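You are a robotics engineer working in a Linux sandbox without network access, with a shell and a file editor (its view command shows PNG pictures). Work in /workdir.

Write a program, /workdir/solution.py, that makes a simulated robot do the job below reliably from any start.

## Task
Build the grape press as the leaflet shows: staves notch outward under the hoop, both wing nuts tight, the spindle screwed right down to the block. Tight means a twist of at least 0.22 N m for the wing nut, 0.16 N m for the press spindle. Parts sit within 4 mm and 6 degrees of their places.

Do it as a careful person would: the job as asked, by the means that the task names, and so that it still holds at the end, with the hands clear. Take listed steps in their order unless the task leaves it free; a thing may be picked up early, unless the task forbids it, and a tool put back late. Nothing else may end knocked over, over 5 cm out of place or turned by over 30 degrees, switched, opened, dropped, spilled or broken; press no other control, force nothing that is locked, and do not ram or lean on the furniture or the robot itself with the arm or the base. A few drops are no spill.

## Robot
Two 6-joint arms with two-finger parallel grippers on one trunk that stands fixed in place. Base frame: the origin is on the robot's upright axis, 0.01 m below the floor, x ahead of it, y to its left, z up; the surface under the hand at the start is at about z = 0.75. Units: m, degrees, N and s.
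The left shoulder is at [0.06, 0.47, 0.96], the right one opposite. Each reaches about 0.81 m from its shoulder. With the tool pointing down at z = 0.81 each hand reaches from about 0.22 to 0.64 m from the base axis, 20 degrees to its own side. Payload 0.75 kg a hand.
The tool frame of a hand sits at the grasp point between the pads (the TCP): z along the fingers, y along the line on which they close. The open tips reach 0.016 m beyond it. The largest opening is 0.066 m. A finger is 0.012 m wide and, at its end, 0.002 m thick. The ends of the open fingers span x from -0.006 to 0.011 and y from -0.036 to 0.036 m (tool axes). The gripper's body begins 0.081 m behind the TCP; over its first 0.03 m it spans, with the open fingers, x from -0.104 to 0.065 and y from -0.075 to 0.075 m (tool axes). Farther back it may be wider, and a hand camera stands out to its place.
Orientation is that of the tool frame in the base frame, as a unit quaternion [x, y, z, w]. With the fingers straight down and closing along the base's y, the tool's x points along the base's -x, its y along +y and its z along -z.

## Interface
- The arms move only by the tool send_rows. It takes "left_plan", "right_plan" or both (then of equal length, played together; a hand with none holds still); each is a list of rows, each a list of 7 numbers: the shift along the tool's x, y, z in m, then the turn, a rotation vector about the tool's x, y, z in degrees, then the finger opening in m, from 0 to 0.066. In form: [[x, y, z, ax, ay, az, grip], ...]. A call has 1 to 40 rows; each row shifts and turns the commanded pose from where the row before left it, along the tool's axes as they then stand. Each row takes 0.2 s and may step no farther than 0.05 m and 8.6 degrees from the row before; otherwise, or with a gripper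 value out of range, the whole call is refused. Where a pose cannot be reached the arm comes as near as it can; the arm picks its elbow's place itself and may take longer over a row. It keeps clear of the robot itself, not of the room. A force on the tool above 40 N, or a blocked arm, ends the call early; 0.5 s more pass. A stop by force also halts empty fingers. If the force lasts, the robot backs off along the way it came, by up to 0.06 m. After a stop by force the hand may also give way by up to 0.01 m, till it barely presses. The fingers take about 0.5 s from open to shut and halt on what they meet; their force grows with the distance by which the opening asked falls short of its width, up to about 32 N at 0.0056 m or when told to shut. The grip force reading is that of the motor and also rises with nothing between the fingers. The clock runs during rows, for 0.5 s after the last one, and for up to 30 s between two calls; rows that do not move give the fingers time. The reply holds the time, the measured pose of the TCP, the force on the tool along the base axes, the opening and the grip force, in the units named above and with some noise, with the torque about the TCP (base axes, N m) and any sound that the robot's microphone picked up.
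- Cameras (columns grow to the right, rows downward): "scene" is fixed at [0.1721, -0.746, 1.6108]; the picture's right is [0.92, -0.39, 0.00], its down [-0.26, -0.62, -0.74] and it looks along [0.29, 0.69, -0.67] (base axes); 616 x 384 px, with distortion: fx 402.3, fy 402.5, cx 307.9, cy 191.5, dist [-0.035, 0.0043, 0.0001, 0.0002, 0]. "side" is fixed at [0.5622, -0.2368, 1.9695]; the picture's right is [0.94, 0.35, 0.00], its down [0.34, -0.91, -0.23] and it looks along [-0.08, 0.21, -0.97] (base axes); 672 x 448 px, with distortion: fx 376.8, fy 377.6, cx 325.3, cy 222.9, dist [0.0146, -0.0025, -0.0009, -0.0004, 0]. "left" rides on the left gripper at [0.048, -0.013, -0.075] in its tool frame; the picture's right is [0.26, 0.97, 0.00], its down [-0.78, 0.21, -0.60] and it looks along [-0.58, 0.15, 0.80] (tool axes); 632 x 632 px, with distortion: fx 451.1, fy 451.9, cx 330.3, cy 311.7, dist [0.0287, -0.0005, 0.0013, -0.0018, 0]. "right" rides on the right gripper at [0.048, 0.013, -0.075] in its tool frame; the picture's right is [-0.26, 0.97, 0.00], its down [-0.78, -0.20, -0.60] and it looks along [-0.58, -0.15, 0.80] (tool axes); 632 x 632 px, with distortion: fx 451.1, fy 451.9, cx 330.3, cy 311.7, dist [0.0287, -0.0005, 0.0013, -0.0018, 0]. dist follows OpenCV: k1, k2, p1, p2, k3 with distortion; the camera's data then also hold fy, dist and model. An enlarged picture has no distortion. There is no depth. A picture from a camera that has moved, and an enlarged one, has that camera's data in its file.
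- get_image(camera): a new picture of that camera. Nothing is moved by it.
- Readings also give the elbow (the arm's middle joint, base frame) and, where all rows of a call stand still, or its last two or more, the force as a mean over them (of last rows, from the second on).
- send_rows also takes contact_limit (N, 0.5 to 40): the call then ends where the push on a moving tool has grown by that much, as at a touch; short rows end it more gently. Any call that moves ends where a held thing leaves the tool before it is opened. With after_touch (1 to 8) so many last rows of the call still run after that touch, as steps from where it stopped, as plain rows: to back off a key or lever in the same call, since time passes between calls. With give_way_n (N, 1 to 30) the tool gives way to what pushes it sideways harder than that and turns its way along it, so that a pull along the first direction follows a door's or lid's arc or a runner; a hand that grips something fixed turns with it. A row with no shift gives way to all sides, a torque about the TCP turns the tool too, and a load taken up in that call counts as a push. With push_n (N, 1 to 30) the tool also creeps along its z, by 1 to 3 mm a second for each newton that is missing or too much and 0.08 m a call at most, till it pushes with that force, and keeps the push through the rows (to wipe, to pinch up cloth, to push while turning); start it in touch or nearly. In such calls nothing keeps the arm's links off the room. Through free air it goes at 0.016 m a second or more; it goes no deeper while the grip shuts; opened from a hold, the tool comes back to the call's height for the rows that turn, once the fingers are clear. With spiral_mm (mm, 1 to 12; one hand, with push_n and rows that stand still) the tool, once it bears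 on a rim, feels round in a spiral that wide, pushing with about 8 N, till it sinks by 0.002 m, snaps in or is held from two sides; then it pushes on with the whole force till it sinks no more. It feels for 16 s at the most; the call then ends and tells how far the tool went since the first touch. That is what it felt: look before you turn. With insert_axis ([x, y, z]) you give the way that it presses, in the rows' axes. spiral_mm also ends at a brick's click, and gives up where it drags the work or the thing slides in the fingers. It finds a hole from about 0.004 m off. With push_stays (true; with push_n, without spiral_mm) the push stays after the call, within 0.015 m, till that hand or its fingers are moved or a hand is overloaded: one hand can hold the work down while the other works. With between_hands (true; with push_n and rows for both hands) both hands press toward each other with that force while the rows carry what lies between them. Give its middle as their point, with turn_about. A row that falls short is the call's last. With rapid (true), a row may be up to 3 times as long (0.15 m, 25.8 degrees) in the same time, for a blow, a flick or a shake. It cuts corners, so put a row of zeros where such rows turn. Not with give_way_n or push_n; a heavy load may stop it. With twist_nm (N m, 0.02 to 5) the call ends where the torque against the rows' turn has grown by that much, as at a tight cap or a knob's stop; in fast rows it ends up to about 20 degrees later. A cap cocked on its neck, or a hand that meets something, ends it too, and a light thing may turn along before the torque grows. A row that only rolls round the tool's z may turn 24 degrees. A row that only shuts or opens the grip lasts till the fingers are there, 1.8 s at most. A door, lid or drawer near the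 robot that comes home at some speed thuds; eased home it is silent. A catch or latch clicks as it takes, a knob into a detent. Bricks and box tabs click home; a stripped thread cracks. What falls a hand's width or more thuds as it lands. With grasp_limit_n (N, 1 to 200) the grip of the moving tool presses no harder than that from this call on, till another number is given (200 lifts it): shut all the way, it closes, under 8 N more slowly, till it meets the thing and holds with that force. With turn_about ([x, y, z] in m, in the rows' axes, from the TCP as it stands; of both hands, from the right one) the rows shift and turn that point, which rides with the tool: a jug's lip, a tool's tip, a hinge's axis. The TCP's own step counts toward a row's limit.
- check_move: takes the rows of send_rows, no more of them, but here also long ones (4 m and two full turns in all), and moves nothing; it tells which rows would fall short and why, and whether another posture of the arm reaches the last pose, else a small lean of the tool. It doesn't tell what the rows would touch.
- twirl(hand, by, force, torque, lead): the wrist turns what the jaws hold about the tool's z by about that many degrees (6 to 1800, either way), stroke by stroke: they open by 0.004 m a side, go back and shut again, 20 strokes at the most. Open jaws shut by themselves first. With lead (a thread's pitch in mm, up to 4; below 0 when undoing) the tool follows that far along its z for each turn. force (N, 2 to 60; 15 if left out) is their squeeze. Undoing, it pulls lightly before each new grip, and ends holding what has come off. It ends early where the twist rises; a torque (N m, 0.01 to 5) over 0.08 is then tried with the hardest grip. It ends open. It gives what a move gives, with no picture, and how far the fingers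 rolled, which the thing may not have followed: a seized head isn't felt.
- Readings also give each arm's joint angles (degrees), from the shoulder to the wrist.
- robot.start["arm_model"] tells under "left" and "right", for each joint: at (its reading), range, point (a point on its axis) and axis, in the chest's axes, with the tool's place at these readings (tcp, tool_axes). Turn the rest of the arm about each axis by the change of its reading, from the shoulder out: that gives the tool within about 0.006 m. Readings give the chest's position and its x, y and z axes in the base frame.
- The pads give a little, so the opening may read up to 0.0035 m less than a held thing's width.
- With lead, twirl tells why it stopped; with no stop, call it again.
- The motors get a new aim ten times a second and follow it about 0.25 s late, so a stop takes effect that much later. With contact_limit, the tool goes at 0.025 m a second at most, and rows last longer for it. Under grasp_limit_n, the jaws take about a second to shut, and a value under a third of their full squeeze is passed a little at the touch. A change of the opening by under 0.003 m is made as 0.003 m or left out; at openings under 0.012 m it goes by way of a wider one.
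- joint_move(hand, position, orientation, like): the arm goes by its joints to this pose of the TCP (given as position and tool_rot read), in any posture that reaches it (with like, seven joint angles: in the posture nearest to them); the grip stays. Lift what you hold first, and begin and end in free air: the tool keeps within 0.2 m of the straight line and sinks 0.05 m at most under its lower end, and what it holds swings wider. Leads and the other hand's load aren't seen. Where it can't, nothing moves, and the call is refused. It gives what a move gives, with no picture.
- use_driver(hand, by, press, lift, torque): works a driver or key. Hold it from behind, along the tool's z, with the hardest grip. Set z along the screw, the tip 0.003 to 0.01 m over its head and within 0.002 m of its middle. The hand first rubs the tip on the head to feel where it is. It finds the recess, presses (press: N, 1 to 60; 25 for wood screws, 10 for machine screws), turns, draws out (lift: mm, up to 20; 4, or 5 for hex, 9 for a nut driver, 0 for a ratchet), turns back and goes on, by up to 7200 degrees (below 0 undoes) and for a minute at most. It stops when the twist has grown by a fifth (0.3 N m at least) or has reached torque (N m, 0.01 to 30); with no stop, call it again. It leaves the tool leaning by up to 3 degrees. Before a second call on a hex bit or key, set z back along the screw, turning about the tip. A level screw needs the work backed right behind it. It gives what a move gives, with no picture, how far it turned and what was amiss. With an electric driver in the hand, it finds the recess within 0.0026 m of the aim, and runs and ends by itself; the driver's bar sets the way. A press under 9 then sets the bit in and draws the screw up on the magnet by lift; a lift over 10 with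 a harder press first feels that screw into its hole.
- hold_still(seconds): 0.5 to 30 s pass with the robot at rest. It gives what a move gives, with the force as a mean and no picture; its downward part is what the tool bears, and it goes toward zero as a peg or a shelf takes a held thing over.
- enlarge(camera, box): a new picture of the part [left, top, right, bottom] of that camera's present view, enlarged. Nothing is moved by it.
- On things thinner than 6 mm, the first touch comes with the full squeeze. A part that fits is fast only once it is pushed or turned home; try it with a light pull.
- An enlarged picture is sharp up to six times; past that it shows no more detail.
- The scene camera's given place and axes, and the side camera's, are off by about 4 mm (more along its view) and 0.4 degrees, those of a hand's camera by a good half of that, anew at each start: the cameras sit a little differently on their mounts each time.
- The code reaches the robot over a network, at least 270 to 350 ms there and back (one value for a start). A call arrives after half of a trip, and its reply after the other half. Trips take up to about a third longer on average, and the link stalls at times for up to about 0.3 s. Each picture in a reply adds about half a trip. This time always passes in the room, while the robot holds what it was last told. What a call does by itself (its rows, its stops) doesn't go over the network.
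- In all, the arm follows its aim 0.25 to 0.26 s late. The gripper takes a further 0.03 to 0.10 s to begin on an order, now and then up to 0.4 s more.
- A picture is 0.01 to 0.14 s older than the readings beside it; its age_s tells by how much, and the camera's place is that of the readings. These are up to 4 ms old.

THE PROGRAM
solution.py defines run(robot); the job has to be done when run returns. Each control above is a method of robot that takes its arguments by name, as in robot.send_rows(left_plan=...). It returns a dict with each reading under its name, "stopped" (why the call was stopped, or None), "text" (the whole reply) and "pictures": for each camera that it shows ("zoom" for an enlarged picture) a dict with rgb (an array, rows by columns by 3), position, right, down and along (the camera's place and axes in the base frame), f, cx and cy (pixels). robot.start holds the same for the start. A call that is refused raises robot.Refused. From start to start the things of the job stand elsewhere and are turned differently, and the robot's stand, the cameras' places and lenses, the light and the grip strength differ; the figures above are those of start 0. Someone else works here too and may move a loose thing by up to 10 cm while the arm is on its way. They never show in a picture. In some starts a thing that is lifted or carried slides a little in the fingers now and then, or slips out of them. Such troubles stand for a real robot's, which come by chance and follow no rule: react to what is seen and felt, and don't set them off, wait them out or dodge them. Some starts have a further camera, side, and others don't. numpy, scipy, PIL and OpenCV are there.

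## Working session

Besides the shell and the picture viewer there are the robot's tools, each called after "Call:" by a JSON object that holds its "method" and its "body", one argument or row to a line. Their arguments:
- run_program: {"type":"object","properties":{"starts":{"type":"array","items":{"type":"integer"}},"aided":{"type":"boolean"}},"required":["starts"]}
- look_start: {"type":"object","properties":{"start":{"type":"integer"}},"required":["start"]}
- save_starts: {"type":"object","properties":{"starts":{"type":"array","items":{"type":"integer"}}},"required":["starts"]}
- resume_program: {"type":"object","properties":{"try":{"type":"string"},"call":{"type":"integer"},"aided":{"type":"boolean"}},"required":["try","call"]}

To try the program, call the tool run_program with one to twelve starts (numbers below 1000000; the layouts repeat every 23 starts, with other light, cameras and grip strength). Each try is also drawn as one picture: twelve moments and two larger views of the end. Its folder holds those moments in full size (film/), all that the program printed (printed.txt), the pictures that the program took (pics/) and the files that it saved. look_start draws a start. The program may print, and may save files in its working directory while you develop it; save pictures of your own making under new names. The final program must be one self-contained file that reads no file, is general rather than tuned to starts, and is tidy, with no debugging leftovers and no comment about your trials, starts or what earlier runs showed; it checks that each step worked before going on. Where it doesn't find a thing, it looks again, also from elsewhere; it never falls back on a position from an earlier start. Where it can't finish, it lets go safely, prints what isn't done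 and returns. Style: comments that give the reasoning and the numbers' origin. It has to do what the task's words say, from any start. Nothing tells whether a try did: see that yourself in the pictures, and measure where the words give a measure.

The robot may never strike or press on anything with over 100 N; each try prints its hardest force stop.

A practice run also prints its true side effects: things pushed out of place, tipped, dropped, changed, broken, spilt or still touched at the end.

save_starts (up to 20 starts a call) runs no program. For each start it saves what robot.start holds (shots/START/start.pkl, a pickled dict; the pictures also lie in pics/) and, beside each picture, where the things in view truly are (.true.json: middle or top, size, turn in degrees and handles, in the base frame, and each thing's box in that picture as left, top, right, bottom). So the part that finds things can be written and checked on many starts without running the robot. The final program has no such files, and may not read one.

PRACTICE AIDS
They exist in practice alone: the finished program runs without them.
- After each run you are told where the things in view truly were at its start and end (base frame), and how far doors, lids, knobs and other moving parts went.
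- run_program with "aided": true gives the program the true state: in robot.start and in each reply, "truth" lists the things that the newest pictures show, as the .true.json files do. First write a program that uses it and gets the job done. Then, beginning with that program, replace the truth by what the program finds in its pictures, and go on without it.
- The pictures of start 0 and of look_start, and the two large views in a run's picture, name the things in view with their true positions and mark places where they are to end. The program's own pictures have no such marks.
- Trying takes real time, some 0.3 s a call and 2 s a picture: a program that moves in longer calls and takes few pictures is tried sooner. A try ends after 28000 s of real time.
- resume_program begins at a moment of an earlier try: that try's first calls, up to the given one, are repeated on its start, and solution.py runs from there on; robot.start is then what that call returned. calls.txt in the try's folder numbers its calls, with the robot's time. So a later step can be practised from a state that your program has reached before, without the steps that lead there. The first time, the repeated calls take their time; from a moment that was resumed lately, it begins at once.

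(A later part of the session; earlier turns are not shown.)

View /tmp/m.png

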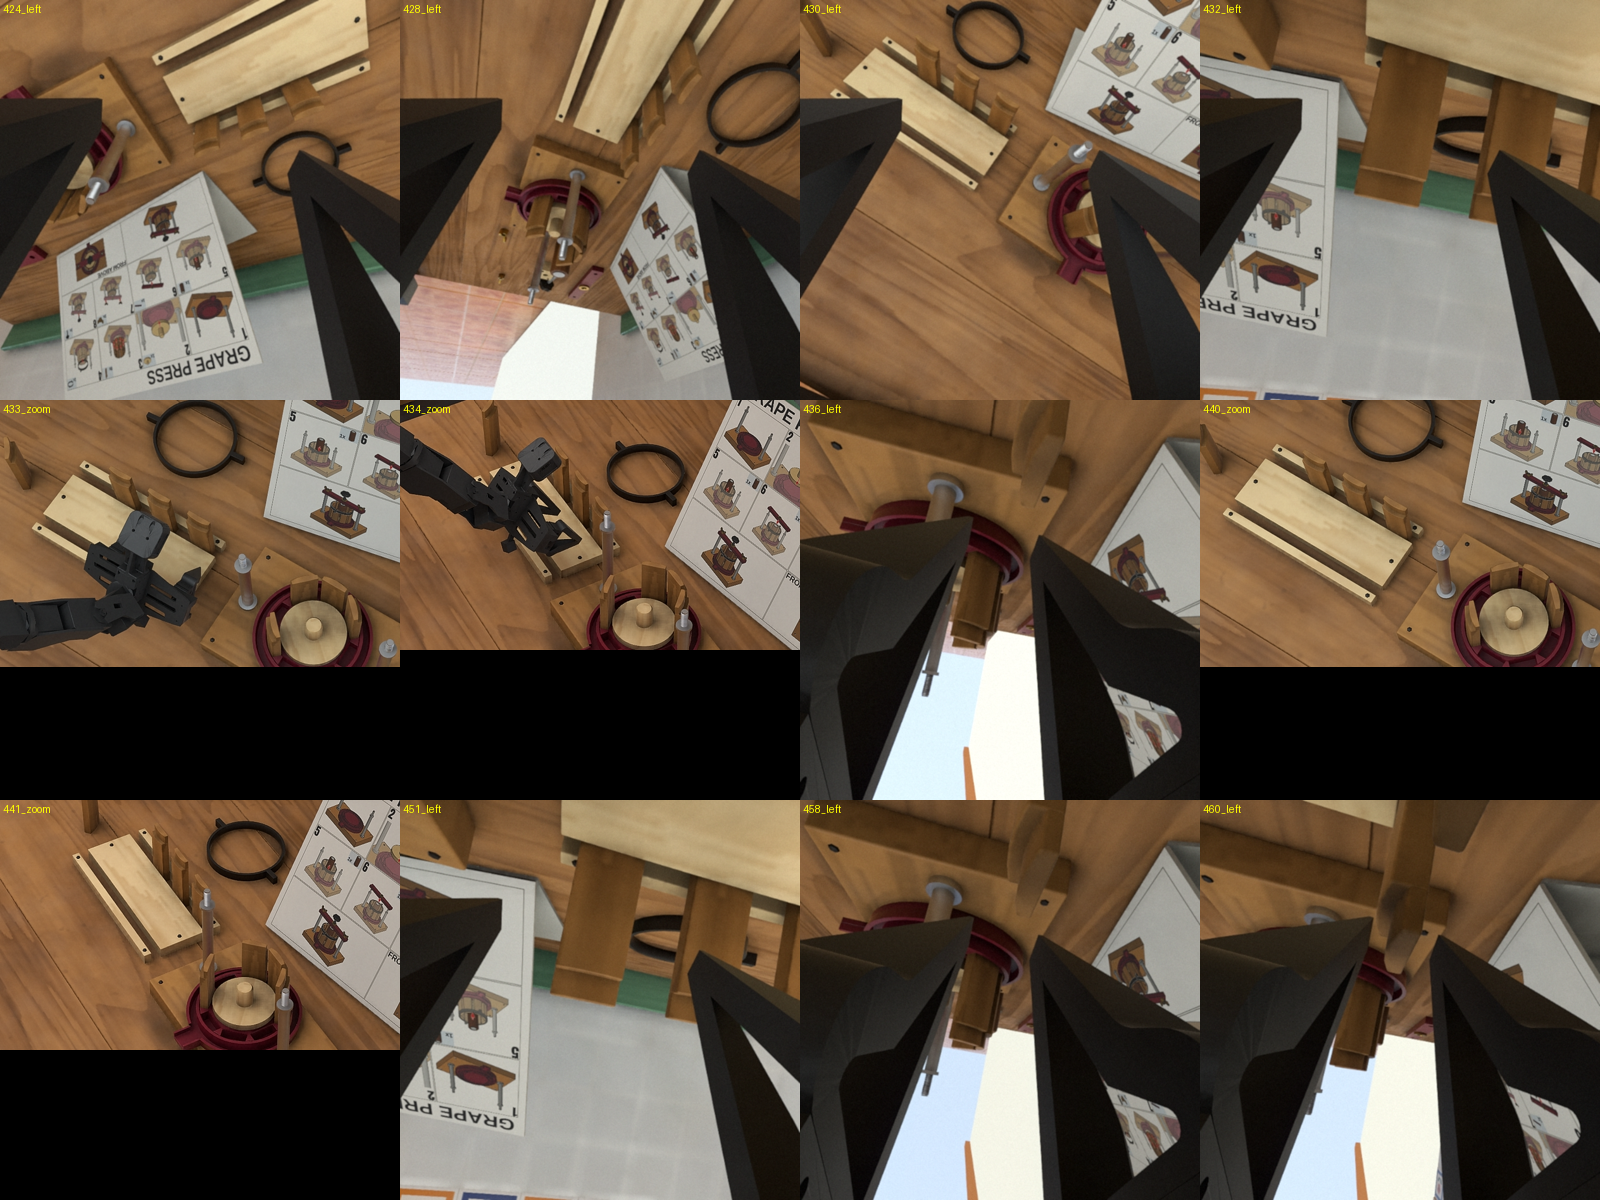

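```bash
cd /workdir; cat src/p4_plan.py
```

```text
# ---------------------------------------------------------------------------------------------
# Planning. Costs have no unit: about 1 is "a little awkward", infinite is "can't be done".
# ---------------------------------------------------------------------------------------------

AMPLE = 25  # room enough for fast moves, in which the soft arm is off its path by up to 15 mm
RUNG = 15  # between the heights of a way up
REGRASP_COST = 8
TABLE_EDGE, TABLE_SIDE = 230, 540  # a thing is on the table from this x on, and this far to either side of the press
COLUMN = shift(np.outer(np.arange(0, 151, 25), Z))  # the hand comes and goes from straight above
STEPS_UP = COLUMN[:2]  # all that counts where nothing overhangs


def room(points, things, slack=0):
    """For each thing (row) and each set of points (column), their distance less some slack, up to AMPLE."""
    out = np.full((len(things), len(points)), float(AMPLE))
    points, slack = np.float32(points), np.broadcast_to(slack, points.shape[:2])
    low, high = points.min((0, 1)), points.max((0, 1))
    for gaps, thing in zip(out, things):
        mesh = thing.kind.mesh
        if norm(thing.middle - np.clip(thing.middle, low, high)) < mesh.radius + AMPLE + slack.max():
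            local = apply(np.float32(inv(thing.pose)), points)
            x, y, z = np.moveaxis(abs(local - np.float32(mesh.middle)) - np.float32(mesh.half), -1, 0)
            near = np.maximum(np.maximum(x, y), z) < AMPLE + slack
            apart = np.min([distance(solid, *local[near].T) for solid in thing.kind.solids], 0)
            if thing.kind is STAVE and thing.seat is not None:
                apart += 4  # loose in its pocket, its top gives way by that much to a fingertip
            np.minimum.at(gaps, np.nonzero(near)[0], apart - slack[near])
    return out


def slack_of(hand):
    """The room that dots of the hand need: behind the fingertips they stand farther apart, and a wrong angle tells more."""
    return np.clip(0.07 * (16 - hand[:, 2]), 0, 6)


def strain(joints, give=0):
    """The cost of postures near a straight elbow or wrist, or near the end of the shoulder's or the roll's range."""
    _, shoulder, elbow, _, wrist, roll = np.moveaxis(joints, -1, 0)
    excess = [(shoulder - 66) / 2, (62 - elbow) / 7, (35 - wrist) / 12, (12 - wrist) / 1.5, (abs(roll) - 145) / 15]
    return np.where(in_reach(joints, give), (np.maximum(excess, 0) ** 2).sum(0), np.inf)


def crowding(gap):
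    return np.where(gap > 1, (5 / np.maximum(gap, 1)) ** 2, np.inf)


def exposure(places):
    """The cost of handling things near the table's edge: a stave that slips bounces as far as 150 mm."""
    return np.maximum(TABLE_EDGE + 170 - places[..., 0], 0) / 25


def grasp_cost(arm, tools, kg=0, give=0):
    """The cost of pinching from above, best with a level closing line, and of lifting; obstacles aside."""
    cost = np.full(tools.shape[:-2], np.inf)
    fair = (tools[..., 2, 2] < -0.1 + 0.02 * give) & (abs(tools[..., 2, 1]) < 0.45)
    fair &= norm(apply(tools, np.negative(LINKS[5])) - arm.shoulder, axis=-1) < 640  # saves time
    if fair.any():
        # The camera sees a held thing best from below the fingers, with the tool leaning by some 30 degrees.
        tilt = np.degrees(np.arctan2(-tools[fair][:, 2, 0], -tools[fair][:, 2, 2]))
        joints = arm.solve(tools[fair])
        heavy = np.maximum(arm.burden(joints, kg) - (STALL - 1), 0) / 0.3
        bent = np.maximum(joints[:, 4] - 90, 0) / 9  # the wrist bends on as the hand rises
        cost[fair] = strain(joints, give) + np.square([(tilt - 30) / 35, 4 * tools[fair][:, 2, 1], heavy, bent]).sum(0)
        for balk in arm.balks:
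            cost[fair] += 20 * (abs(joints - balk) < [3, 6, 12, 20, 15, 20]).all(-1)
    return cost


@functools.cache
def grasps_of(kind):
    """Tool poses in a thing's frame, all round each pinch where the fingers are clear of it, their widths and costs."""
    found = []
    for (point, line, width, cost, bite), sign in itertools.product(kind.pinches, (1, -1)):
        frame = shift(point) @ yaw(heading(sign * line) - 90) @ turn(90 * sign * line[2] * X)
        step = 2.5 if cost >= REGRASP_COST else 7.5  # a last resort serves where reach is tight
        tools = frame @ aimed(ORIGIN, 0, np.arange(-180, 180, step)) @ shift(bite * Z)
        clear = room(apply(tools, finger_dots(width + STRADDLE)), [Thing(kind, np.eye(4))])[0] > 0
        found += [(tool, width, cost) for tool in tools[clear]]
    return [np.array(column) for column in zip(*found)]


def raised(arm, tool, foot, heights):
    """Tool poses that have a point of the tool, the foot of what it holds, so much higher.

    Where the elbow would have to straighten, the tool leans back about that point: a degree gains some 4 mm.
    """
    wrist, shoulder = apply(tool, np.negative(LINKS[5])), arm.shoulder + arm.faults[:3]
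    leans = turn(np.outer(np.arange(0, 25, 0.25), apply(yaw(heading(wrist - shoulder)), -Y)), apply(tool, foot))
    rises = np.multiply.outer(heights, Z)
    stretch = norm(apply(leans, wrist) + rises[..., None, :] - shoulder, axis=-1)
    return shift(rises) @ leans[np.maximum(stretch, max(587, norm(wrist - shoulder) + 1)).argmin(-1)] @ tool


def way_up(arm, tool, foot=TIP):
    """Joint readings that raise the tool rung by rung. High up, where leaning no longer helps, the shoulder lifts on."""
    joints = arm.solve(raised(arm, tool, foot, np.arange(20) * RUNG))
    last = int(np.cumprod((in_reach(joints, 8) & (joints[:, 2] > min(joints[0, 2], 39) - 2))[1:]).sum())
    joints[last:] = joints[last]
    joints[last:, 1] -= np.arange(20 - last) * np.degrees(RUNG / norm(place_of(tool) - arm.shoulder))
    return joints


def drawn_in(arm, lengths):
    """Tool poses that are so much nearer to the shoulder than now, at the same height."""
    return shift(np.outer(lengths, apply(yaw(heading(arm.shoulder - place_of(arm.tool))), X))) @ arm.tool


# One carry: the tool's pose in the thing's frame, the pinch's width, the thing's pose once it is
# pinched, where it is to go, and whether that is a goal rather than a spot on the table.
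Carry = namedtuple('Carry', 'cost arm grasp width start target final')


def straddle(thing, carry):
    """The opening with which the fingers come down round a thing; where they stand askew to it, a wider one."""
    if np.allclose(carry.start, thing.pose):
        return carry.width + STRADDLE
    openings = carry.width + STRADDLE + np.arange(0, 40, 4)
    gaps = room(apply(carry.start @ carry.grasp, list(map(finger_dots, openings))), [thing])[0]
    return openings[(gaps >= min(gaps.max(), 5)).argmax()]


class Scene:
    """What stands where, and which moves that leaves."""

    def __init__(self, arms, base):
        self.arms, self.base, self.things = arms, base, [base]
        self.table, self.stand = base.pose[2, 3], Thing(STAND, np.eye(4))
        self.weak_grip = False  # whether it has proved too weak to hold the hoop out by a lug

    def others(self, *left_out):
        held = [arm.held for arm in self.arms]
        return [thing for thing in (*self.things, self.stand) if thing not in left_out and thing not in held]

    def bodies(self, *left_out):
        return [thing.body for thing in self.others(self.stand, *left_out)]

    def pose_of(self, kind):
        return next(thing.pose for thing in self.things if thing.kind is kind)

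    def unseated(self, kind):
        return [thing for thing in self.things if thing.kind is kind and thing.seat is None]

    def at_press(self, thing, margin=5):
        return (abs(apply(inv(self.base.pose), thing.middle)[:2]) - margin < [85, 130]).all()

    def missing(self, kind):
        return STOCK.get(kind, 1) - sum(thing.kind is kind for thing in self.things)

    def elbow_room(self, arm, joints):
        """For each posture, the room round the forearm."""
        return room(apply(arm.frames(joints)[2], FOREARM), self.others(), FOREARM_RADIUS).min(0)

    def leeway(self, arm, joints):
        """For each posture, the room round forearm, open hand and what it holds."""
        dots = [arm.hand(arm.gap), apply(arm.in_hand, arm.held.kind.dots)] if arm.held else [arm.hand(WIDE_OPEN)]
        points = apply(arm.frames(joints)[5], np.concatenate(dots))
        return np.min([*room(points, self.others()), self.elbow_room(arm, joints), points[..., 2].min(1) - self.table], 0)

    def route(self, arm, tool):
        """Joint readings that take the arm to a tool pose: up as far as needed, across, and down."""
        up, down = (way_up(arm, end, place_of(arm.in_hand) if arm.held else TIP) for end in (arm.tool, tool))
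        # Along the way the arm needs to be no freer than it ever gets above its ends.
        free = [self.leeway(arm, way) for way in (up, down)]
        needed = min(AMPLE, *(gaps.max() for gaps in free)) - 2
        first, last = (np.flatnonzero(gaps > needed)[::2] for gaps in free)
        heights = [arm.frames(way)[5, :, 2, 3] for way in (up, down)]
        for i, j in sorted(itertools.product(first, last), key=lambda pair: sum(pair) + max(pair)):
            if arm.held and heights[0][i] < heights[1][j] - RUNG and i < first[-1]:
                continue  # a loaded shoulder falls behind, so it does its lifting first
            across = sweep([up[i], down[j]], arm)
            if self.leeway(arm, np.linspace(up[i], down[j], 2 * len(across))).min() > needed - 1:
                return np.concatenate([up[1:i + 1], across, down[:j][::-1]])
        return np.concatenate([up[1:], sweep([up[-1], ALOFT, down[-1]], arm), down[-2::-1]])

    def way_in(self, arm):
        """Joint readings that slide the held thing over the table till it is near enough for the shoulder to lift.

        The way is sought on a grid of steps round the shoulder, towards it, and about the fingertips.
        """
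        kind = arm.held.kind
        if arm.burden(arm.joints, kind.kg) < LIFTABLE:
            return []
        swivels, start = inv(arm.tool) @ yaw(np.arange(-50, 51, 5), apply(arm.tool, TIP)) @ arm.tool, (20, 0, 10)
        tools = yaw(np.arange(-20, 21), arm.shoulder)[:, None, None] @ drawn_in(arm, np.arange(16) * 12)[:, None] @ swivels
        joints, dots = arm.solve(tools), np.concatenate([arm.hand(arm.gap), apply(arm.in_hand, kind.dots)])
        aside, burdens = abs((tools @ arm.in_hand)[..., 1, 3] - self.base.pose[1, 3]), arm.burden(joints, kind.kg)
        unseen = in_reach(joints, 8) & (aside < max(aside[start] + 5, TABLE_SIDE))
        unseen &= joints[..., 2] > min(arm.joints[2] - 1, 60)

        def gap(cell):  # raised a little, so that what the thing lies on does not count
            return room(apply(above(tools[cell], 8), dots)[None], self.others()).min()

        def effort(cell):
            return norm(np.subtract(cell, start) * [1, 1, 2.5])

        ways, rim, needed, unseen[start] = {start: []}, [start], min(gap(start) - 2, 5), False
        while rim and burdens[cell := min(rim, key=effort)] > LIFTABLE:
            rim.remove(cell)
            near = np.argwhere(unseen & (abs(joints - joints[cell]).max(-1) < 25))
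            for step in map(tuple, near[abs(near - cell).max(1) == 1]):
                unseen[step] = False
                if gap(step) > needed:
                    ways[step] = ways[cell] + [joints[step]]
                    rim.append(step)
        return ways[min(ways, key=lambda cell: max(burdens[cell], LIFTABLE) + effort(cell) / 500)]

    def reach_costs(self, kind, poses):
        """The cost of each grasp (last axis) for each arm with a thing at each pose (first axis), on a bare table.

        In place of a pose there may be a row of them, one for each grasp.
        """
        tools = poses.reshape(len(poses), -1, 4, 4) @ grasps_of(kind)[0]
        costs = np.stack([grasp_cost(arm, tools, kind.kg) for arm in self.arms])
        for arm, cost in zip(self.arms, costs):
            fair = np.isfinite(cost)
            cost[fair] += np.where(arm.lowest(tools[fair]) > self.table + 6, 0, np.inf)
        return costs.swapaxes(0, 1)

    def first_pinches(self, thing):
        """For each arm and grasp: the cost of taking a thing where it is, and its pose once it is pinched.

        A thin part or a lying stave that no hand can face squarely is pinched askew, and swivels to fit the fingers.
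        """
        grasps, widths, _ = grasps_of(thing.kind)
        tips, angles = apply(thing.pose @ grasps, TIP), np.arange(-40, 41, 10)
        poses = shift(tips) @ yaw(angles)[:, None] @ shift(-tips) @ thing.pose
        swivels = widths < (35 if thing.kind is STAVE and lean(thing.pose) > 45 else 15)
        askew = np.where(swivels, REGRASP_COST + abs(angles[:, None, None]) / 4, np.inf)
        askew[angles == 0] = 0
        costs = self.reach_costs(thing.kind, poses) + askew
        return costs.min(0), poses[costs.argmin(0), np.arange(len(grasps))]

    def obstacle_cost(self, arm, opening, tool, others):
        hand = arm.hand(opening)
        points, slack = apply(COLUMN @ tool, hand), slack_of(hand)
        if (points[0, :, 2] - slack).min() < self.table - 0.5:
            return np.inf
        return float(crowding(min(room(points, others, slack).min(), self.elbow_room(arm, arm.solve(tool[None]))[0] / 2)))

    def spots(self, thing, like=None):
        """Poses on free patches of the table, within easy reach, in which a thing can be set down.

        like: a pose whose lean it is to have there, though it may not stay so.
        """
        places = np.array([(x, self.base.pose[1, 3] + y, self.table + 10)
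                           for x in range(290, 600, 30) for y in range(-480, 481, 30)])
        size = norm(thing.kind.mesh.corners[:, :2], axis=1).max() + (25 if thing.kind is SPINDLE else 0)
        disc = np.concatenate([apply(yaw(np.arange(0, 360, 15)), r * X) for r in np.linspace(5, size + 30, 5)])
        gaps = [room(places[:, None] + rings, self.others(thing)).min(0) for rings in (disc * size / (size + 30), disc)]
        reach = norm([places - arm.shoulder for arm in self.arms], axis=2)
        cost = crowding(gaps[0] / 3) + crowding(gaps[1] + 30) * 50 + exposure(places - size * X)
        chosen = []
        for wanted in (reach.max(0), reach[0], reach[1]) * 2:  # handy for both arms, for the left, for the right
            best = np.argmin(cost + ((wanted - 480) / 80) ** 2)
            if np.isfinite(cost[best]):
                chosen.append(places[best] - 10 * Z)
            cost = np.where(norm(places - places[best], axis=1) < 70, np.inf, cost)
        rests = thing.rests if like is None else [grounded(thing.kind.mesh, like)]
        turns = yaw(np.arange(0, 360 if lean(np.array(rests)).max() > 10 else thing.kind.period or 1, 15))
        return np.array([shift(place) @ way @ rest for place in chosen for way in turns for rest in rests]
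                        ).reshape(-1, 4, 4)

    def plan(self, thing, goals, goal_costs=0, limit=np.inf, regrasps=0):
        """The first carry of the cheapest way, with up to so many regrasps, to get a thing to a goal; or None.

        Costs start out without obstacles; those of the best way are filled in until it stays the best.
        """
        if not len(goals):
            return None
        kind, others, first_spot = thing.kind, self.others(thing), 1 + len(goals)
        grasps, widths, doubts = grasps_of(kind)
        doubts = doubts + 40 * (widths == LUG) * self.weak_grip
        poses = np.concatenate([thing.pose[None], goals] + ([self.spots(thing)] if regrasps else []))
        first, starts = self.first_pinches(thing)
        cost, checked = np.concatenate([first[None], self.reach_costs(kind, poses[1:])]) + doubts / 2, set()
        for k, arm in enumerate(self.arms):
            if arm.held is thing:  # the grasp it has is a sure one: it costs half, and may pass the limits a little
                checked.add((0, k, len(grasps)))
                grasps, widths = np.concatenate([grasps, inv(arm.in_hand)[None]]), np.r_[widths, arm.gap]
                cost = np.pad(cost[1:], [(1, 0), (0, 0), (0, 1)], constant_values=np.inf)
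                cost[:, k, -1] = np.r_[0, grasp_cost(arm, poses[1:] @ grasps[-1], kind.kg, 6) / 2]
        cost[1:first_spot] += np.reshape(goal_costs, (-1, 1, 1))
        cost[1:] += exposure(place_of(poses[1:]))[:, None, None] / 2
        if kind in (NUT, SPINDLE) and np.allclose(place_of(goals), place_of(goals[0])):
            # The goals are turns about a thread, and the first stroke must be long for it to catch.
            blocked = [np.roll(cost[1:first_spot], k, 0) > 7 for k in range(len(goals) // 3 + 1)]
            cost[1:first_spot] += 20 * np.maximum.accumulate(blocked).mean(0) ** 2
        while True:
            # What is still to pay once the thing is at a pose, with no regrasp left, with one, and so on.
            to_pay = [np.r_[np.inf, np.zeros(len(goals)), np.full(len(poses) - first_spot, np.inf)][:, None, None]]
            for _ in range(regrasps):
                onward = (cost[first_spot:] + (cost + to_pay[-1]).min(0)).min((1, 2), keepdims=True)
                to_pay.append(np.concatenate([to_pay[0][:first_spot], REGRASP_COST + onward]))
            nodes, stop = [], 0
            while not 0 < stop < first_spot:
                start, total = stop, cost[stop] + cost + to_pay.pop()
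                if total.min() >= limit:
                    return None
                stop, k, g = np.unravel_index(total.argmin(), total.shape)
                if not nodes:
                    carry = Carry(total.min(), self.arms[k], grasps[g], widths[g],
                                  thing.pose if self.arms[k].held else starts[k, g], poses[stop], stop < first_spot)
                nodes += [(start, k, g), (stop, k, g)]
            if checked.issuperset(nodes):
                return carry
            for stop, k, g in set(nodes) - checked:
                arm, pose, opening = self.arms[k], poses[stop], widths[g] + (LET_GO if stop < first_spot else STRADDLE)
                if stop == 0:
                    pose, opening = carry.start, straddle(thing, carry)
                    before, after = room(apply(np.array([thing.pose, pose]), kind.dots), others).T
                    if (after < np.minimum(before - 0.5, 3)).any():  # it would swivel into something
                        cost[0, k, g] = np.inf
                elif kind is SPINDLE and stop < first_spot:
                    opening = WIDE_OPEN  # to rise past its knob
                hand = arm.hand(opening)
                coming = room(apply(STEPS_UP @ pose @ grasps[g], hand), [Thing(kind, poses[stop])], slack_of(hand) / 2)
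                cost[stop, k, g] += self.obstacle_cost(arm, opening, pose @ grasps[g], others)
                if coming.min() < -0.5 and g < len(doubts):  # the hand would brush the thing itself
                    cost[stop, k, g] = np.inf
            checked.update(nodes)

    def can_take(self, thing, *gone):
        """Whether a hand could carry a thing off, were some others gone."""
        scene = Scene(self.arms, self.base)
        scene.things = self.others(self.stand, *gone)
        return bool(scene.plan(thing, scene.spots(thing)))

    def pushes(self, thing, angle, moves):
        """Ways to push a thing along with the fingertips: the arm, the fingers' opening, and a tool pose for each move."""
        dots, ahead, others = apply(thing.pose, thing.kind.dots), apply(yaw(angle), X), self.others(thing)
        along, aside, up = apply(yaw(-angle), dots - thing.middle).T
        heel, hooked = dots[(along + abs(aside) + up / 2).argmin()], thing.kind is HOOP
        way, tilt, roll = grid(np.arange(0, 360, 7.5), np.arange(-20, 66, 2.5), [0, -30, 30])
        tilts = np.outer(np.linspace(1, 0.7 if hooked else 1, len(moves)), tilt)
        if hooked:  # it is drawn from within, and leaning fingers that come down on its wall wedge it the right way
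            heel = place_of(thing.pose) + 63 * ahead + 7 * Z
        # Two fingertips side by side keep it from veering; shut ones fit into narrower gaps.
        for opening, behind, arm in itertools.product((20, 0), (10, 22), self.arms):
            tools = moves[:, None] @ aimed(heel - behind * ahead + 5 * Z, way, tilts) @ yaw(roll, TIP)
            askew = abs(tools[0, :, :3, 1] @ ahead) + abs(tools[0, :, 2, 1])
            cost = strain(arm.solve(tools)).max(0) / 6 + (tilt / 50) ** 2 + opening / 4 * askew
            cost[arm.lowest(tools[0]) < self.table + 6] = np.inf
            for k in np.argsort(cost)[:min(np.sum(cost < 5), 120)]:
                if ((hooked or room(apply(STEPS_UP @ tools[0, k], arm.hand(opening)), [thing]).min() > 2)
                        and all(self.obstacle_cost(arm, opening, tool, others) < 10 for tool in tools[:, k])):
                    yield arm, opening, tools[:, k]

    def plan_shove(self, thing):
        """A short push, best towards the robot, after which a hand can take a thing; and its pose then."""
        if thing.kind is BEAM and abs(lean(thing.pose) - 90) < 30:  # pushed near its top edge, it falls flat
            angle = heading(-thing.pose[:3, 2])
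            for push in self.pushes(thing, angle, shift(apply(yaw(angle), [(0, 0, 22), (20, 0, 24), (50, 0, 26)]))):
                return *push, thing.pose
        relief, handy = Relief(self.table, self.bodies(thing)), [350, np.clip(thing.middle[1], -300, 300), self.table]
        cost = {(length, angle): norm(thing.middle + apply(yaw(angle), length * X) - handy) + 1.1 * length
                for length in (40, 80, 120) for angle in range(0, 360, 15)}
        for length, angle in sorted(cost, key=cost.get):
            moves = shift(np.outer(np.arange(0, length + 21, 20), apply(yaw(angle), X)))
            poses = relief.drop(thing.kind, thing.pose, moves[:-1])[0] @ thing.pose
            ends = apply(poses[[0, -1]], thing.kind.dots)[..., 0].min(1)
            # It must not run into anything, nor get near the table's edge.
            if np.diff(poses[:, 2, 3]).max() < 3 and ends[1] > min(ends[0], TABLE_EDGE + 20):
                push = next(self.pushes(thing, angle, moves), None)
                if push and self.can_take(Thing(thing.kind, poses[-1]), thing):
                    return *push, poses[-1]
        raise Trouble(f'no hand can get at the {thing.kind.name}')

    def pocket_costs(self, pockets):
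        """For each set of filled pockets (as bits), the cost of filling each of the others next.

        Staves that are in get in the hand's way at the other pockets, so the order matters.
        """
        staves = [Thing(STAVE, pocket, pocket) for pocket in pockets]
        fixed = [thing for thing in self.things if thing.kind is not STAVE]
        grasps, widths, doubts = grasps_of(STAVE)
        loose = self.unseated(STAVE)
        # A grasp that few staves offer where they stand has to be got on a free spot.
        at_once = np.sort(self.reach_costs(STAVE, np.array([thing.pose for thing in loose])), 0)[:3].max(0)
        fetch = np.minimum(at_once, REGRASP_COST + self.reach_costs(STAVE, self.spots(loose[0])).min(0))
        filled = (np.arange(256)[:, None] >> np.arange(8)) % 2 == 1
        step = np.full((256, 8), 1000.0)
        costs = self.reach_costs(STAVE, pockets) + fetch + doubts
        for k, arm, g in np.argwhere(np.isfinite(costs)):
            hand = self.arms[arm].hand(widths[g] + LET_GO)
            gaps = room(apply(STEPS_UP @ pockets[k] @ grasps[g], hand), staves + fixed, slack_of(hand)).min(1)
            gap = np.minimum(np.where(filled, gaps[:8], AMPLE).min(1), gaps[8:].min())
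            step[:, k] = np.minimum(step[:, k], costs[k, arm, g] + crowding(gap - 1.5))  # they won't stand dead straight
        rest, choices = np.zeros(256), np.zeros((256, 8))
        for bits in range(254, -1, -1):
            later = np.where(filled[bits], np.inf, rest[bits | 1 << np.arange(8)])
            rest[bits] = (step[bits] + later).min()
            choices[bits] = later + 3 * (step[bits] + later)  # weighted, so that no handy stave lures it off the best order
        return choices - choices.min(1, keepdims=True)

    def viewpoints(self, arm, body, near):
        """Tool poses from which the hand's camera sees a body: one close to it and to a posture, then from other sides."""
        mesh, pose = body
        point = apply(pose, mesh.middle)
        ways = heading(point - arm.shoulder) + np.arange(-160, 161, 20)
        away, way, tilt = grid([0, 40, 90, 160], ways, np.arange(-10, 71, 10))
        tools = gazing(arm, point, max(140, 2.2 * mesh.radius + 50) + away, way, tilt)
        joints = arm.solve(tools)
        cost = strain(joints) / 2 + away / 50 + ((tilt - 25) / 30) ** 2 + abs(joints - near).max(1) / 40
        sights = place_of(tools @ arm.mount) - point
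        blockers = [thing for thing in self.others() if norm(thing.middle - point) > 10]
        while np.isfinite(cost).any():
            k = cost.argmin()
            cost[k] = np.inf
            sight = point + np.outer(np.linspace(0.15, 1, 24), sights[k])
            if room(sight[None], blockers).min() > 3 and self.leeway(arm, way_up(arm, tools[k])[:11:2]).min() >= AMPLE - 1:
                yield tools[k]
                cost += 8 * np.maximum(sights @ sights[k] / norm(sights, axis=1) / norm(sights[k]) - 0.3, 0)


def gazing(arm, point, away, way, tilt):
    """Tool poses with a point so far from the camera, in the upper half of its picture, clear of the fingers."""
    seen = apply(arm.mount, np.multiply.outer(away, [0, -0.27, 0.96]))
    return aimed(point, way, tilt) @ shift(TIP - seen)
```

```bash
cd /workdir; cat src/p3_arm.py
```

```text
# ---------------------------------------------------------------------------------------------
# The hand, in the tool frame: from the task's figures and the fingers' outline in its camera
# ---------------------------------------------------------------------------------------------

WIDE_OPEN = 66
STRADDLE, LET_GO = 14, 4  # how much wider than a thing the fingers open to take it, and to leave it
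TIP = np.array([3, 0, 15])  # the fingers' inner faces lean by 6 degrees, so they pinch at their ends


def finger_loft(side, gap):
    root = [(-22.4, 5.7, -40), (15.9, 4.5, -25), (15.9, 21.1, -25), (-22.4, 27.1, -40)]
    end = [(-2, 0, 16.2), (8, 0, 16.6), (8, 1.7, 16.6), (-2, 1.7, 16.2)]
    loft = np.array([root, end, [np.mean(end, 0)] * 4])
    return ((loft + gap / 2 * Y) * [1, side, 1])[:, ::side]


KNUCKLE = Mesh([slab([(-22.4, -40), (-27, -48), (-19, -75), (19, -75), (27, -48), (26, -42), (23, -34), (15.9, -27)],
                     11.25) + 15.75 * Y])
FINGER_DOTS = Mesh([finger_loft(1, 0)]).dots(3)
FINGER_DOTS = np.concatenate([FINGER_DOTS[FINGER_DOTS[:, 2] > 0], Mesh([finger_loft(1, 0)]).dots(7),
                              KNUCKLE.dots(12)])
# Rail, wrist, and a housing opposite the camera with its bracket.
PALM = [prism([(-17, -75), (17, -75), (31, -13), (31, 13), (17, 75), (-17, 75), (-34, 13), (-34, -13)], -100, -75),
        cuboid(-36, 30, -30, 30, -220, -100), cuboid(-112, -62, -23, 23, -140, -92), cuboid(-62, -35, -13, 13, -140, -105)]
LINK = Mesh([lathe([(0, -20), (32, -20), (32, 310), (0, 310)], n=8)])  # upper arm or forearm
FOREARM, FOREARM_RADIUS = np.outer(np.arange(0, 301, 15), Z), 38  # as thick as its motors


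def finger_dots(gap):
    finger = FINGER_DOTS + min(gap, WIDE_OPEN) / 2 * Y
    return np.concatenate([finger, finger * [1, -1, 1]])


def aimed(point, way, tilt):
    """The tool with its fingertips at a point, leaning by tilt so that they point that way, camera below."""
    return shift(point) @ yaw(way) @ turn(np.multiply.outer(180 - tilt, Y)) @ shift(-TIP)


# ---------------------------------------------------------------------------------------------
# An arm
# ---------------------------------------------------------------------------------------------

# From joint to joint with the arm straight up, as robot.start["arm_model"] has them.
LINKS = [(0, 0, 0), (0, 0, 0), (59.55, 0, 300), (0, 0, 200), (0, 0, 100), (0, 0, 199.7)]
# Waist, shoulder, elbow, forearm roll, wrist pitch, wrist roll. The elbow and the wrist keep
# off straight, where the robot's force reading and its own solving for the joints go wild.
LOWEST = np.array([-100, -65, 31, -150, 6, -168])
HIGHEST = np.array([100, 70, 160, 150, 104, 168])
ALOFT = np.array([-25, -35, 105, 0, 80, 0])  # high above all that is on the table
PARKED = np.array([-65, -55, 135, 0, 70, 0])  # folded out of the fixed cameras' view of it
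PRESS_LEAD = 0.3  # degrees at the shoulder for a newton at the tool
STALL = 4.5  # the lead, in degrees, at which the shoulder's motor has no more to give
LIFTABLE = STALL - 0.85  # up to this lead it lifts readily
SAG = np.array([0, -1.2, -0.2, 0, -0.1, 0])  # the lead with which a stop leaves the joints
ROW_GRAIN = np.array([0.1] * 3 + [0.01] * 3)  # the robot rounds a row to this
# How far the readings may be off: the arm's stand (a twist), its joints, its camera's mount.
FAULT_SIZES = np.array([25, 25, 25, 1, 1, 1.5] + [1, 1, 1, 3, 3, 3] + [3, 3, 4, 0.3, 0.3, 0.3])


class Arm:
    """Knows where its tool truly is at given joint readings, and brings the joints to given readings."""

    def __init__(self, robot, name):
        self.robot, self.name, self.side = robot, name, 1 if name == 'left' else -1
        self.shoulder = np.array([60, 470 * self.side, 960])
        self.faults = np.zeros(18)
        self.sightings = []  # (joints, camera pose, frame, weights) from pictures of the press
        self.drag = np.zeros((2, 6))  # what the joints lag beyond the figures in lead(), either way
        self.ways = np.zeros(6)  # which way each went last
        self.held, self.in_hand = None, None  # a thing, and its pose in the tool frame
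        self.pinch = 0  # the gap between the fingers when that pose was last seen
        self.balks = []  # postures in which taking or placing has failed
        self.opening = WIDE_OPEN
        self.read(robot.start)
        self.command = self.nominal(self.joints)
        self.mount = inv(self.command) @ View(robot.start['pictures'][name]).pose
        self.palm = Mesh(PALM + [cuboid(31, 65, -11, 11, -94, -73) + self.mount[1, 3] * Y])  # with the camera
        self.palm_dots = np.concatenate([self.palm.dots(14), self.palm.corners])

    # Kinematics

    def hand(self, gap):
        """Dots all over the hand."""
        return np.concatenate([finger_dots(gap), self.palm_dots])

    def lowest(self, tools):
        """For each tool pose, how low the hand comes behind the fingers."""
        return (tools[:, 2, :3] @ self.palm.corners.T).min(-1) + tools[:, 2, 3]

    def chain(self, joints):
        """The frames of the six joints, from the shoulder; the last is the tool."""
        roll, pose, frames = -self.side * Z, np.eye(4), []
        for link, axis, angle in zip(LINKS, (roll, Y, Y, roll, Y, roll), np.moveaxis(joints, -1, 0)):
            pose = pose @ shift(link) @ turn(np.multiply.outer(angle, axis))
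            frames.append(pose)
        return np.array(frames)

    def nominal(self, joints):
        """The tool pose that the robot reads, and is to be told, at these joint readings."""
        return shift(self.shoulder) @ self.chain(joints)[-1]

    def frames(self, joints, faults=None):
        faults = self.faults if faults is None else faults
        return shift(self.shoulder) @ twist(faults[:6]) @ self.chain(joints + faults[6:12])

    @property
    def tool(self):
        return self.frames(self.joints)[-1]

    def camera(self, joints, faults=None):
        faults = self.faults if faults is None else faults
        return self.frames(joints, faults)[-1] @ self.mount @ twist(faults[12:])

    def solve(self, tools):
        """The joint readings (elbow up, wrist bent down) for true tool poses; too far off gives a straight elbow."""
        tools = inv(shift(self.shoulder) @ twist(self.faults[:6])) @ tools
        wrist = apply(tools, np.negative(LINKS[5]))
        upper, fore, crook = norm(LINKS[2]), LINKS[3][2] + LINKS[4][2], np.arctan2(LINKS[2][0], LINKS[2][2])
        bend = np.arccos(np.clip(((wrist ** 2).sum(-1) - upper ** 2 - fore ** 2) / (2 * upper * fore), -1, 1))
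        shoulder = np.degrees(np.arctan2(norm(wrist[..., :2], axis=-1), wrist[..., 2]) - crook
                              - np.arctan2(fore * np.sin(bend), upper + fore * np.cos(bend)))
        waist, elbow = heading(wrist), np.degrees(bend + crook)
        rest = turn(np.multiply.outer(-shoulder - elbow, Y)) @ yaw(-waist) @ tools
        joints = [-self.side * waist, shoulder, elbow, -self.side * heading(rest[..., :3, 2]), lean(rest),
                  -self.side * heading(rest[..., 2, :3] * [-1, 1, 1])]
        return np.stack(joints, -1) - self.faults[6:12]

    def line(self, start, end, step):
        """Joint readings along the straight way between two tool poses, the first left out."""
        way = untwist(inv(start) @ end)
        count = int(max(norm(way[:3]), 4 * norm(way[3:])) / step) + 1
        return self.solve(start @ twist(np.linspace(0, 1, count + 1)[1:, None] * way))

    # Readings and calibration

    def read(self, reply):
        def get(what):
            return np.array(reply[f'{self.name}_{what}'], float)
        # The joints are read to 0.1 degrees, which is 1 mm at the tool; its place is read finer.
        joints = np.delete(get('joint angles'), 2)
        places = place_of(self.nominal(joints + np.vstack([np.zeros(6), 0.01 * np.eye(6)])))
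        slopes = (places[1:] - places[0]) / 0.01
        self.joints = joints + slopes @ np.linalg.solve(slopes.T @ slopes + 10 * np.eye(3),
                                                        1000 * get('position') - places[0])
        self.gap, self.torque = 1000 * get('finger_gap'), get('torque')
        self.stopped = reply.get('stopped')

    def look(self):
        view = View(self.robot.get_image(camera=self.name)['pictures'][self.name])
        view.pose, view.joints = self.camera(self.joints), self.joints
        for side in (-1, 1):
            view.blot(apply(self.tool, finger_loft(side, self.gap).reshape(-1, 3)), 7)
            view.blot(apply(self.tool, (KNUCKLE.corners + self.gap / 2 * Y) * [1, side, 1]), 7)
        return view

    def bodies(self):
        frames = self.frames(self.joints)
        fingers = Mesh([finger_loft(side, self.gap) for side in (-1, 1)])
        return [(LINK, frames[1]), (LINK, frames[2]), (self.palm, frames[5]), (fingers, frames[5]),
                (KNUCKLE, frames[5] @ shift(self.gap / 2 * Y)), (KNUCKLE, frames[5] @ shift(-(self.gap / 2 + 31.5) * Y))]

    def sight(self, view, fit, frame):
        """Note where a picture of the press shows the camera to be."""
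        # No one picture counts for more than 0.3 mm and 0.07 degrees, which the readings are good for.
        spread = inv(fit.sureness + 1e-6 * np.eye(6)) + np.diag([0.3] * 3 + [0.07] * 3) ** 2
        self.sightings.append((view.joints, inv(fit.move) @ view.pose, frame, np.linalg.cholesky(inv(spread)).T))

    def calibrate(self):
        """Find the constant faults that best explain the sightings; gives how far each is then off, in spreads."""
        joints, cameras, frames, weights = map(np.array, zip(*self.sightings))

        def misses(faults):
            off = untwist(inv(frames) @ self.camera(joints, faults) @ inv(cameras) @ frames)
            return (weights @ off[..., None])[..., 0]

        prior = np.diag(1 / FAULT_SIZES ** 2)
        for tolerance in (30, 10, 4, 4, 4):
            miss = misses(self.faults)
            slopes = np.array([(misses(self.faults + step) - miss).ravel() for step in 0.01 * np.eye(18)]) / 0.01
            weighted = slopes / np.repeat(1 + (norm(miss, axis=1) / tolerance) ** 2, 6)
            self.faults = self.faults + np.linalg.solve(weighted @ slopes.T + prior,
                                                        -prior @ self.faults - weighted @ miss.ravel())
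        return norm(misses(self.faults), axis=1)

    # Moving

    def burden(self, joints, kg):
        """The lead that the shoulder needs to lift. It grows with how far out elbow, wrist and tool are."""
        _, upper, bend, roll, pitch, _ = np.radians(np.moveaxis(joints, -1, 0))
        fore = upper + bend
        elbow = LINKS[2][0] * np.cos(upper) + LINKS[2][2] * np.sin(upper)
        wrist = elbow + (LINKS[3][2] + LINKS[4][2]) * np.sin(fore)
        tool = wrist + LINKS[5][2] * (np.cos(pitch) * np.sin(fore) + np.sin(pitch) * np.cos(roll) * np.cos(fore))
        return (5.8 * wrist - 1.7 * elbow + (1 + 4.7 * kg) * tool) / 1000 - 0.37

    def lead(self, burden, ways):
        """By how much the command must lead each joint to keep it moving that way (-1 to 1).

        The figures are the gaps between command and reading after slow moves through free air.
        """
        up = np.array([-0.13, -burden, -0.55, -0.06, -0.3, -0.03]) + self.drag[0]
        down = np.array([0.13, -burden / 7, -0.1, 0.06, -0.05, 0.03]) + self.drag[1]
        return (up + down) / 2 + (down - up) / 2 * ways

    def send(self, commands, opening=None, **limits):
        """Play rows through the given poses, as the robot reads them. False if the call was stopped."""
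        self.opening = self.opening if opening is None else float(np.clip(opening, 0, WIDE_OPEN))
        rows = []
        for command in commands:
            way = untwist(inv(self.command) @ command)
            count = int(max(norm(way[:3]) / 49, norm(way[3:]) / 8.5)) + 1  # a row's limits
            for pose in self.command @ twist(np.linspace(0, 1, count + 1)[1:, None] * way):
                step = np.round(untwist(inv(self.command) @ pose) / ROW_GRAIN) * ROW_GRAIN
                self.command = self.command @ twist(step)
                rows.append([*(step[:3] / 1000).tolist(), *step[3:].tolist(), self.opening / 1000])
        for first in range(0, len(rows), 40):
            self.read(self.robot.send_rows(**{f'{self.name}_plan': rows[first:first + 40]}, **limits))
            if self.stopped:
                self.command = self.nominal(self.joints + SAG)
            if self.held and self.gap < 0.6:
                lost, self.held = self.held, None
                lost.pose = self.tool @ self.in_hand
                raise Lost(lost)
            if self.stopped:
                return False
        return True

    def follow(self, path, opening=None, press=0, **limits):
        """Take the joints through a list of readings, leading each by its friction.

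        press: newtons with which the shoulder is to bear down beyond that, where something holds it up.
        """
        # In a small move, a joint that stays keeps most of its lead: taking it back jolts the others.
        small = abs(path[-1] - self.joints).max() < 2
        commands, before, ways = [], self.joints, np.clip(self.ways, -0.7, 0.7) * small
        ways[1] = 1 if press else ways[1]
        for joints, burden in zip(path, self.burden(np.array(path), self.held.kind.kg if self.held else 0)):
            push = np.tanh((joints - before) / 0.08)
            ways = ways * (1 - abs(push)) + push
            lead = self.lead(burden, ways) + [0, press * PRESS_LEAD, 0, 0, 0, 0]
            if not commands and len(path) > 1:  # take up the slack first, so that all joints start together
                commands.append(before + lead)
            # Near its stall the shoulder lifts only slowly, and sticks unless the elbow jiggles it.
            spare, rise = STALL - burden, max(before[1] - joints[1], 0)
            for step in np.linspace(before, joints, int(rise / max(0.4, 2 * spare - 0.5)) + 2)[1:]:
                jiggle = 0.4 * (-1) ** len(commands) if spare < 0.8 and rise > 0.4 else 0
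                commands.append(step + lead + [0, 0, jiggle, 0, 0, 0])
            before = joints
        self.ways = ways
        # The still row at the end lets the arm come to rest before it is read.
        return self.send(self.nominal(np.array(commands + [before + lead])), opening, **limits)

    def travel(self, path, opening=None):
        """Follow a path through free air, and learn from where the joints end how much they lag."""
        arrived = self.follow(path, opening)
        if arrived:
            lag = (path[-1] - self.joints) / 2
            # The shoulder's two ways lie far apart and are learnt one by one.
            share = np.ones((2, 6))
            share[:, 1] = self.ways[1] < -0.9, self.ways[1] > 0.9
            self.drag = np.clip(self.drag + share * lag, -1.3, 1)
        return arrived

    def error(self, tool, point):
        """What the tool lacks to a pose: the shift of a point of it, and the turn, in base axes."""
        return np.r_[apply(tool, point) - apply(self.tool, point), untwist(tool @ inv(self.tool))[3:]]

    def nudge(self, tool, point, slack):
        """Joint readings that put a point of the tool over its place, within slack in height and angle.

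        Shoulder and elbow stick and jerk, so they are left alone where waist and wrist can do it.
        """
        slopes = np.array([self.error(pose, point) for pose in self.frames(self.joints + 0.1 * np.eye(6))[5]]) / 0.1
        weights, error = np.array([20, 20, 1 / slack[0]] + [1 / slack[1]] * 3), self.error(tool, point)
        for moving in ([0, 3, 4, 5], [0, 1, 3, 4, 5]):
            step = np.zeros(6)
            step[moving] = np.linalg.lstsq((slopes[moving] * weights).T, error * weights, rcond=None)[0]
            if norm((error - step @ slopes) * weights) < 1 and abs(step).max() < 3:
                return self.joints + step
        return self.solve(tool)

    def settle(self, tool, point=TIP, within=(1, 2, 1)):
        """Nudge the tool to a pose till a point of it is within so much sideways, in height and in angle.

        Gives how far off that point stays.
        """
        misses = []
        for _ in range(8):
            error = self.error(tool, point)
            misses.append(norm(error * [1, 1, 1, 4, 4, 4]))
            blocked = len(misses) > 2 and misses[-1] > max(10, 0.7 * misses[-3])
            if blocked or np.less([norm(error[:2]), abs(error[2]), norm(error[3:])], within).all():
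                break
            self.travel(self.line(self.tool, tool, 10) if misses[-1] > 10 else
                        [self.nudge(tool, point, 0.7 * np.array(within[1:]))])
        return norm(self.error(tool, point)[:3])

    def grip(self, opening, **limits):
        self.send([self.command] * 2, opening, **limits)

    def jump(self, joints):
        """Go by the joints, which also makes the commanded pose known."""
        self.command = self.nominal(joints)
        self.read(self.robot.joint_move(hand=self.name, position=(place_of(self.command) / 1000).tolist(),
                                        orientation=Rotation.from_matrix(self.command[:3, :3]).as_quat().tolist(),
                                        like=np.insert(joints, 2, 0).tolist()))


def in_reach(joints, give=0):
    """give: by how much the limits may be passed; the wrist still keeps bent."""
    return ((joints > LOWEST - give) & (joints < HIGHEST + give / 2)).all(-1) & (joints[..., 4] > 3)


def sweep(stops, arm):
    """Joint readings from stop to stop, about a row apart, starting and ending gently."""
    fine = np.concatenate([np.linspace(a, b, 30) for a, b in zip(stops, stops[1:])])
    poses = arm.nominal(fine)
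    steps = untwist(inv(poses[:-1]) @ poses[1:])
    rows = np.r_[0, np.cumsum(np.maximum(norm(steps[:, :3], axis=1) / 42, norm(steps[:, 3:], axis=1) / 8) + 1e-9)]
    count = int(rows[-1] + 2.4)
    pace = np.minimum(1, np.minimum(np.arange(count) + 1, count - np.arange(count)) / 2.5)
    marks = np.cumsum(pace) / pace.sum() * rows[-1]
    return np.array([np.interp(marks, rows, joint) for joint in fine.T]).T
```

```bash
cd /workdir; cat /tmp/tl.py; python3 /tmp/tl.py 073_start319 0 960 12; awk '{print $1,$2,$4}' runs/073_start319/calls.txt | sed -n '640,800p' | awk '{printf "%s:%s:%s ", $1,$2,substr($3,1,1)}'
```

```text
import sys,glob,json,os,numpy as np
run='/workdir/runs/'+sys.argv[1]
calls=[l.split() for l in open(run+'/calls.txt')]
pc=[c for c in calls if c[3] in('get_image','enlarge')]
fs=sorted((f for f in glob.glob(run+'/pics/*.json') if not os.path.basename(f).startswith('000')),key=lambda f:int(os.path.basename(f).split('_')[0]))
last=None;out=[]
for c,f in zip(pc,fs):
    n=os.path.basename(f)[:-5]
    if not n.endswith(('left','right')): continue
    j=json.load(open(f));s=1 if n.endswith('left') else -1
    R=np.array([j['right'],j['down'],j['along']]).T@np.array([[.26*s,.97,0],[-.78,.205*s,-.6],[-.58,.15*s,.8]])
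    p=np.array(j['position'])*1000+R@np.array([3-48,13*s,90])
    if last is None or np.linalg.norm(p-last)>70: out.append([c[0],n,p.round().astype(int).tolist(),0]);last=p
    out[-1][-1]+=1
a,b=map(int,sys.argv[2:4])
for o,nx in zip(out,out[1:]+[[calls[-1][0]]]):
    if a<=int(o[0])<=b and int(nx[0])-int(o[0])>=int(sys.argv[4]): print(*o,'calls',int(nx[0])-int(o[0]))
48 061_right [391, 37, 1016] 1 calls 26
102 124_right [516, -262, 795] 4 calls 15
117 141_right [620, -34, 826] 3 calls 22
145 172_left [733, 129, 825] 3 calls 13
158 186_left [408, -7, 807] 6 calls 24
182 212_right [651, 12, 890] 4 calls 27
209 241_left [427, 433, 830] 4 calls 14
223 256_left [410, -3, 827] 6 calls 26
249 284_right [671, -28, 962] 2 calls 15
264 299_right [672, -26, 860] 2 calls 13
277 313_left [473, 189, 832] 4 calls 16
293 330_left [406, -1, 825] 6 calls 22
315 353_right [617, -86, 891] 5 calls 34
349 389_left [533, 291, 820] 4 calls 13
362 402_left [409, 9, 836] 6 calls 23
385 426_right [586, -71, 945] 2 calls 13
398 440_right [586, -71, 844] 2 calls 12
410 452_left [401, 359, 823] 4 calls 13
423 466_left [574, 0, 911] 4 calls 25
448 492_left [567, 250, 802] 3 calls 13
466 510_left [608, 25, 949] 2 calls 13
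489 534_left [611, 358, 832] 4 calls 15
504 549_left [412, 8, 825] 6 calls 24
533 579_right [566, -38, 875] 3 calls 19
552 599_left [658, 445, 833] 1 calls 35
599 648_left [616, 348, 824] 1 calls 19
626 676_left [590, 442, 809] 3 calls 27
661 712_left [580, 451, 797] 3 calls 24
693 746_left [537, 421, 797] 3 calls 20
721 775_left [487, 440, 802] 3 calls 19
748 803_left [444, 427, 801] 3 calls 36
792 848_left [472, 348, 802] 3 calls 21
821 878_left [471, 275, 797] 3 calls 21
850 908_left [474, 347, 804] 4 calls 31
889 948_left [469, 272, 796] 3 calls 34
931 991_left [474, 338, 803] 4 calls 12
640:1383.0:s 641:1384.2:s 642:1385.4:s 643:1386.6:s 644:1387.8:s 645:1389.0:s 646:1390.2:s 647:1392.0:s 648:1398.9:s 649:1400.6:j 650:1401.0:e 651:1401.4:e 652:1405.6:s 653:1405.9:g 654:1409.3:s 655:1411.1:j 656:1416.1:s 657:1416.4:g 658:1420.4:s 659:1420.7:g 660:1455.3:s 661:1455.6:g 662:1460.5:s 663:1460.8:g 664:1468.8:s 665:1469.1:g 666:1469.8:e 667:1470.3:e 668:1478.4:s 669:1479.7:s 670:1481.5:s 671:1482.7:s 672:1484.5:s 673:1485.7:s 674:1486.9:s 675:1488.5:s 676:1489.7:s 677:1491.0:s 678:1492.8:s 679:1494.6:s 680:1501.2:s 681:1503.0:j 682:1503.3:e 683:1503.7:e 684:1507.7:s 685:1508.0:g 686:1511.2:s 687:1513.0:j 688:1517.8:s 689:1518.1:g 690:1522.1:s 691:1522.4:g 692:1555.6:s 693:1555.9:g 694:1561.0:s 695:1561.3:g 696:1568.8:s 697:1569.1:g 698:1569.8:e 699:1570.2:e 700:1575.9:s 701:1577.1:s 702:1578.3:s 703:1580.1:s 704:1581.9:s 705:1583.7:s 706:1585.5:s 707:1587.3:s 708:1593.6:s 709:1595.3:j 710:1595.6:e 711:1596.1:e 712:1600.3:s 713:1600.5:g 714:1603.7:s 715:1605.5:j 716:1609.7:s 717:1610.0:g 718:1614.6:s 719:1614.9:g 720:1645.6:s 721:1645.9:g 722:1650.7:s 723:1650.9:g 724:1659.7:s 725:1660.0:g 726:1660.7:e 727:1661.2:e 728:1666.9:s 729:1668.1:s 730:1669.9:s 731:1671.5:s 732:1673.3:s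 733:1675.1:s 734:1676.9:s 735:1683.1:s 736:1684.9:j 737:1685.2:e 738:1685.6:e 739:1689.8:s 740:1690.1:g 741:1693.3:s 742:1695.0:j 743:1699.1:s 744:1699.4:g 745:1704.2:s 746:1704.5:g 747:1734.7:s 748:1735.0:g 749:1740.9:s 750:1741.2:g 751:1750.4:s 752:1751.4:s 753:1751.7:g 754:1752.4:e 755:1752.8:e 756:1760.2:s 757:1761.4:s 758:1763.2:s 759:1764.8:s 760:1766.0:s 761:1767.2:s 762:1768.4:s 763:1769.6:s 764:1770.8:s 765:1772.0:s 766:1773.2:s 767:1775.0:s 768:1776.2:s 769:1777.4:s 770:1778.6:s 771:1779.8:s 772:1781.0:s 773:1782.2:s 774:1783.5:s 775:1785.5:s 776:1786.7:s 777:1787.9:s 778:1789.7:s 779:1794.9:s 780:1796.7:j 781:1797.0:e 782:1797.4:e 783:1801.6:s 784:1801.9:g 785:1805.3:s 786:1807.1:j 787:1811.1:s 788:1811.4:g 789:1816.2:s 790:1816.5:g 791:1844.4:s 792:1844.7:g 793:1849.6:s 794:1849.9:g 795:1859.1:s 796:1859.4:g 797:1860.1:e 798:1860.5:e 799:1888.6:s 800:1889.8:s 
```

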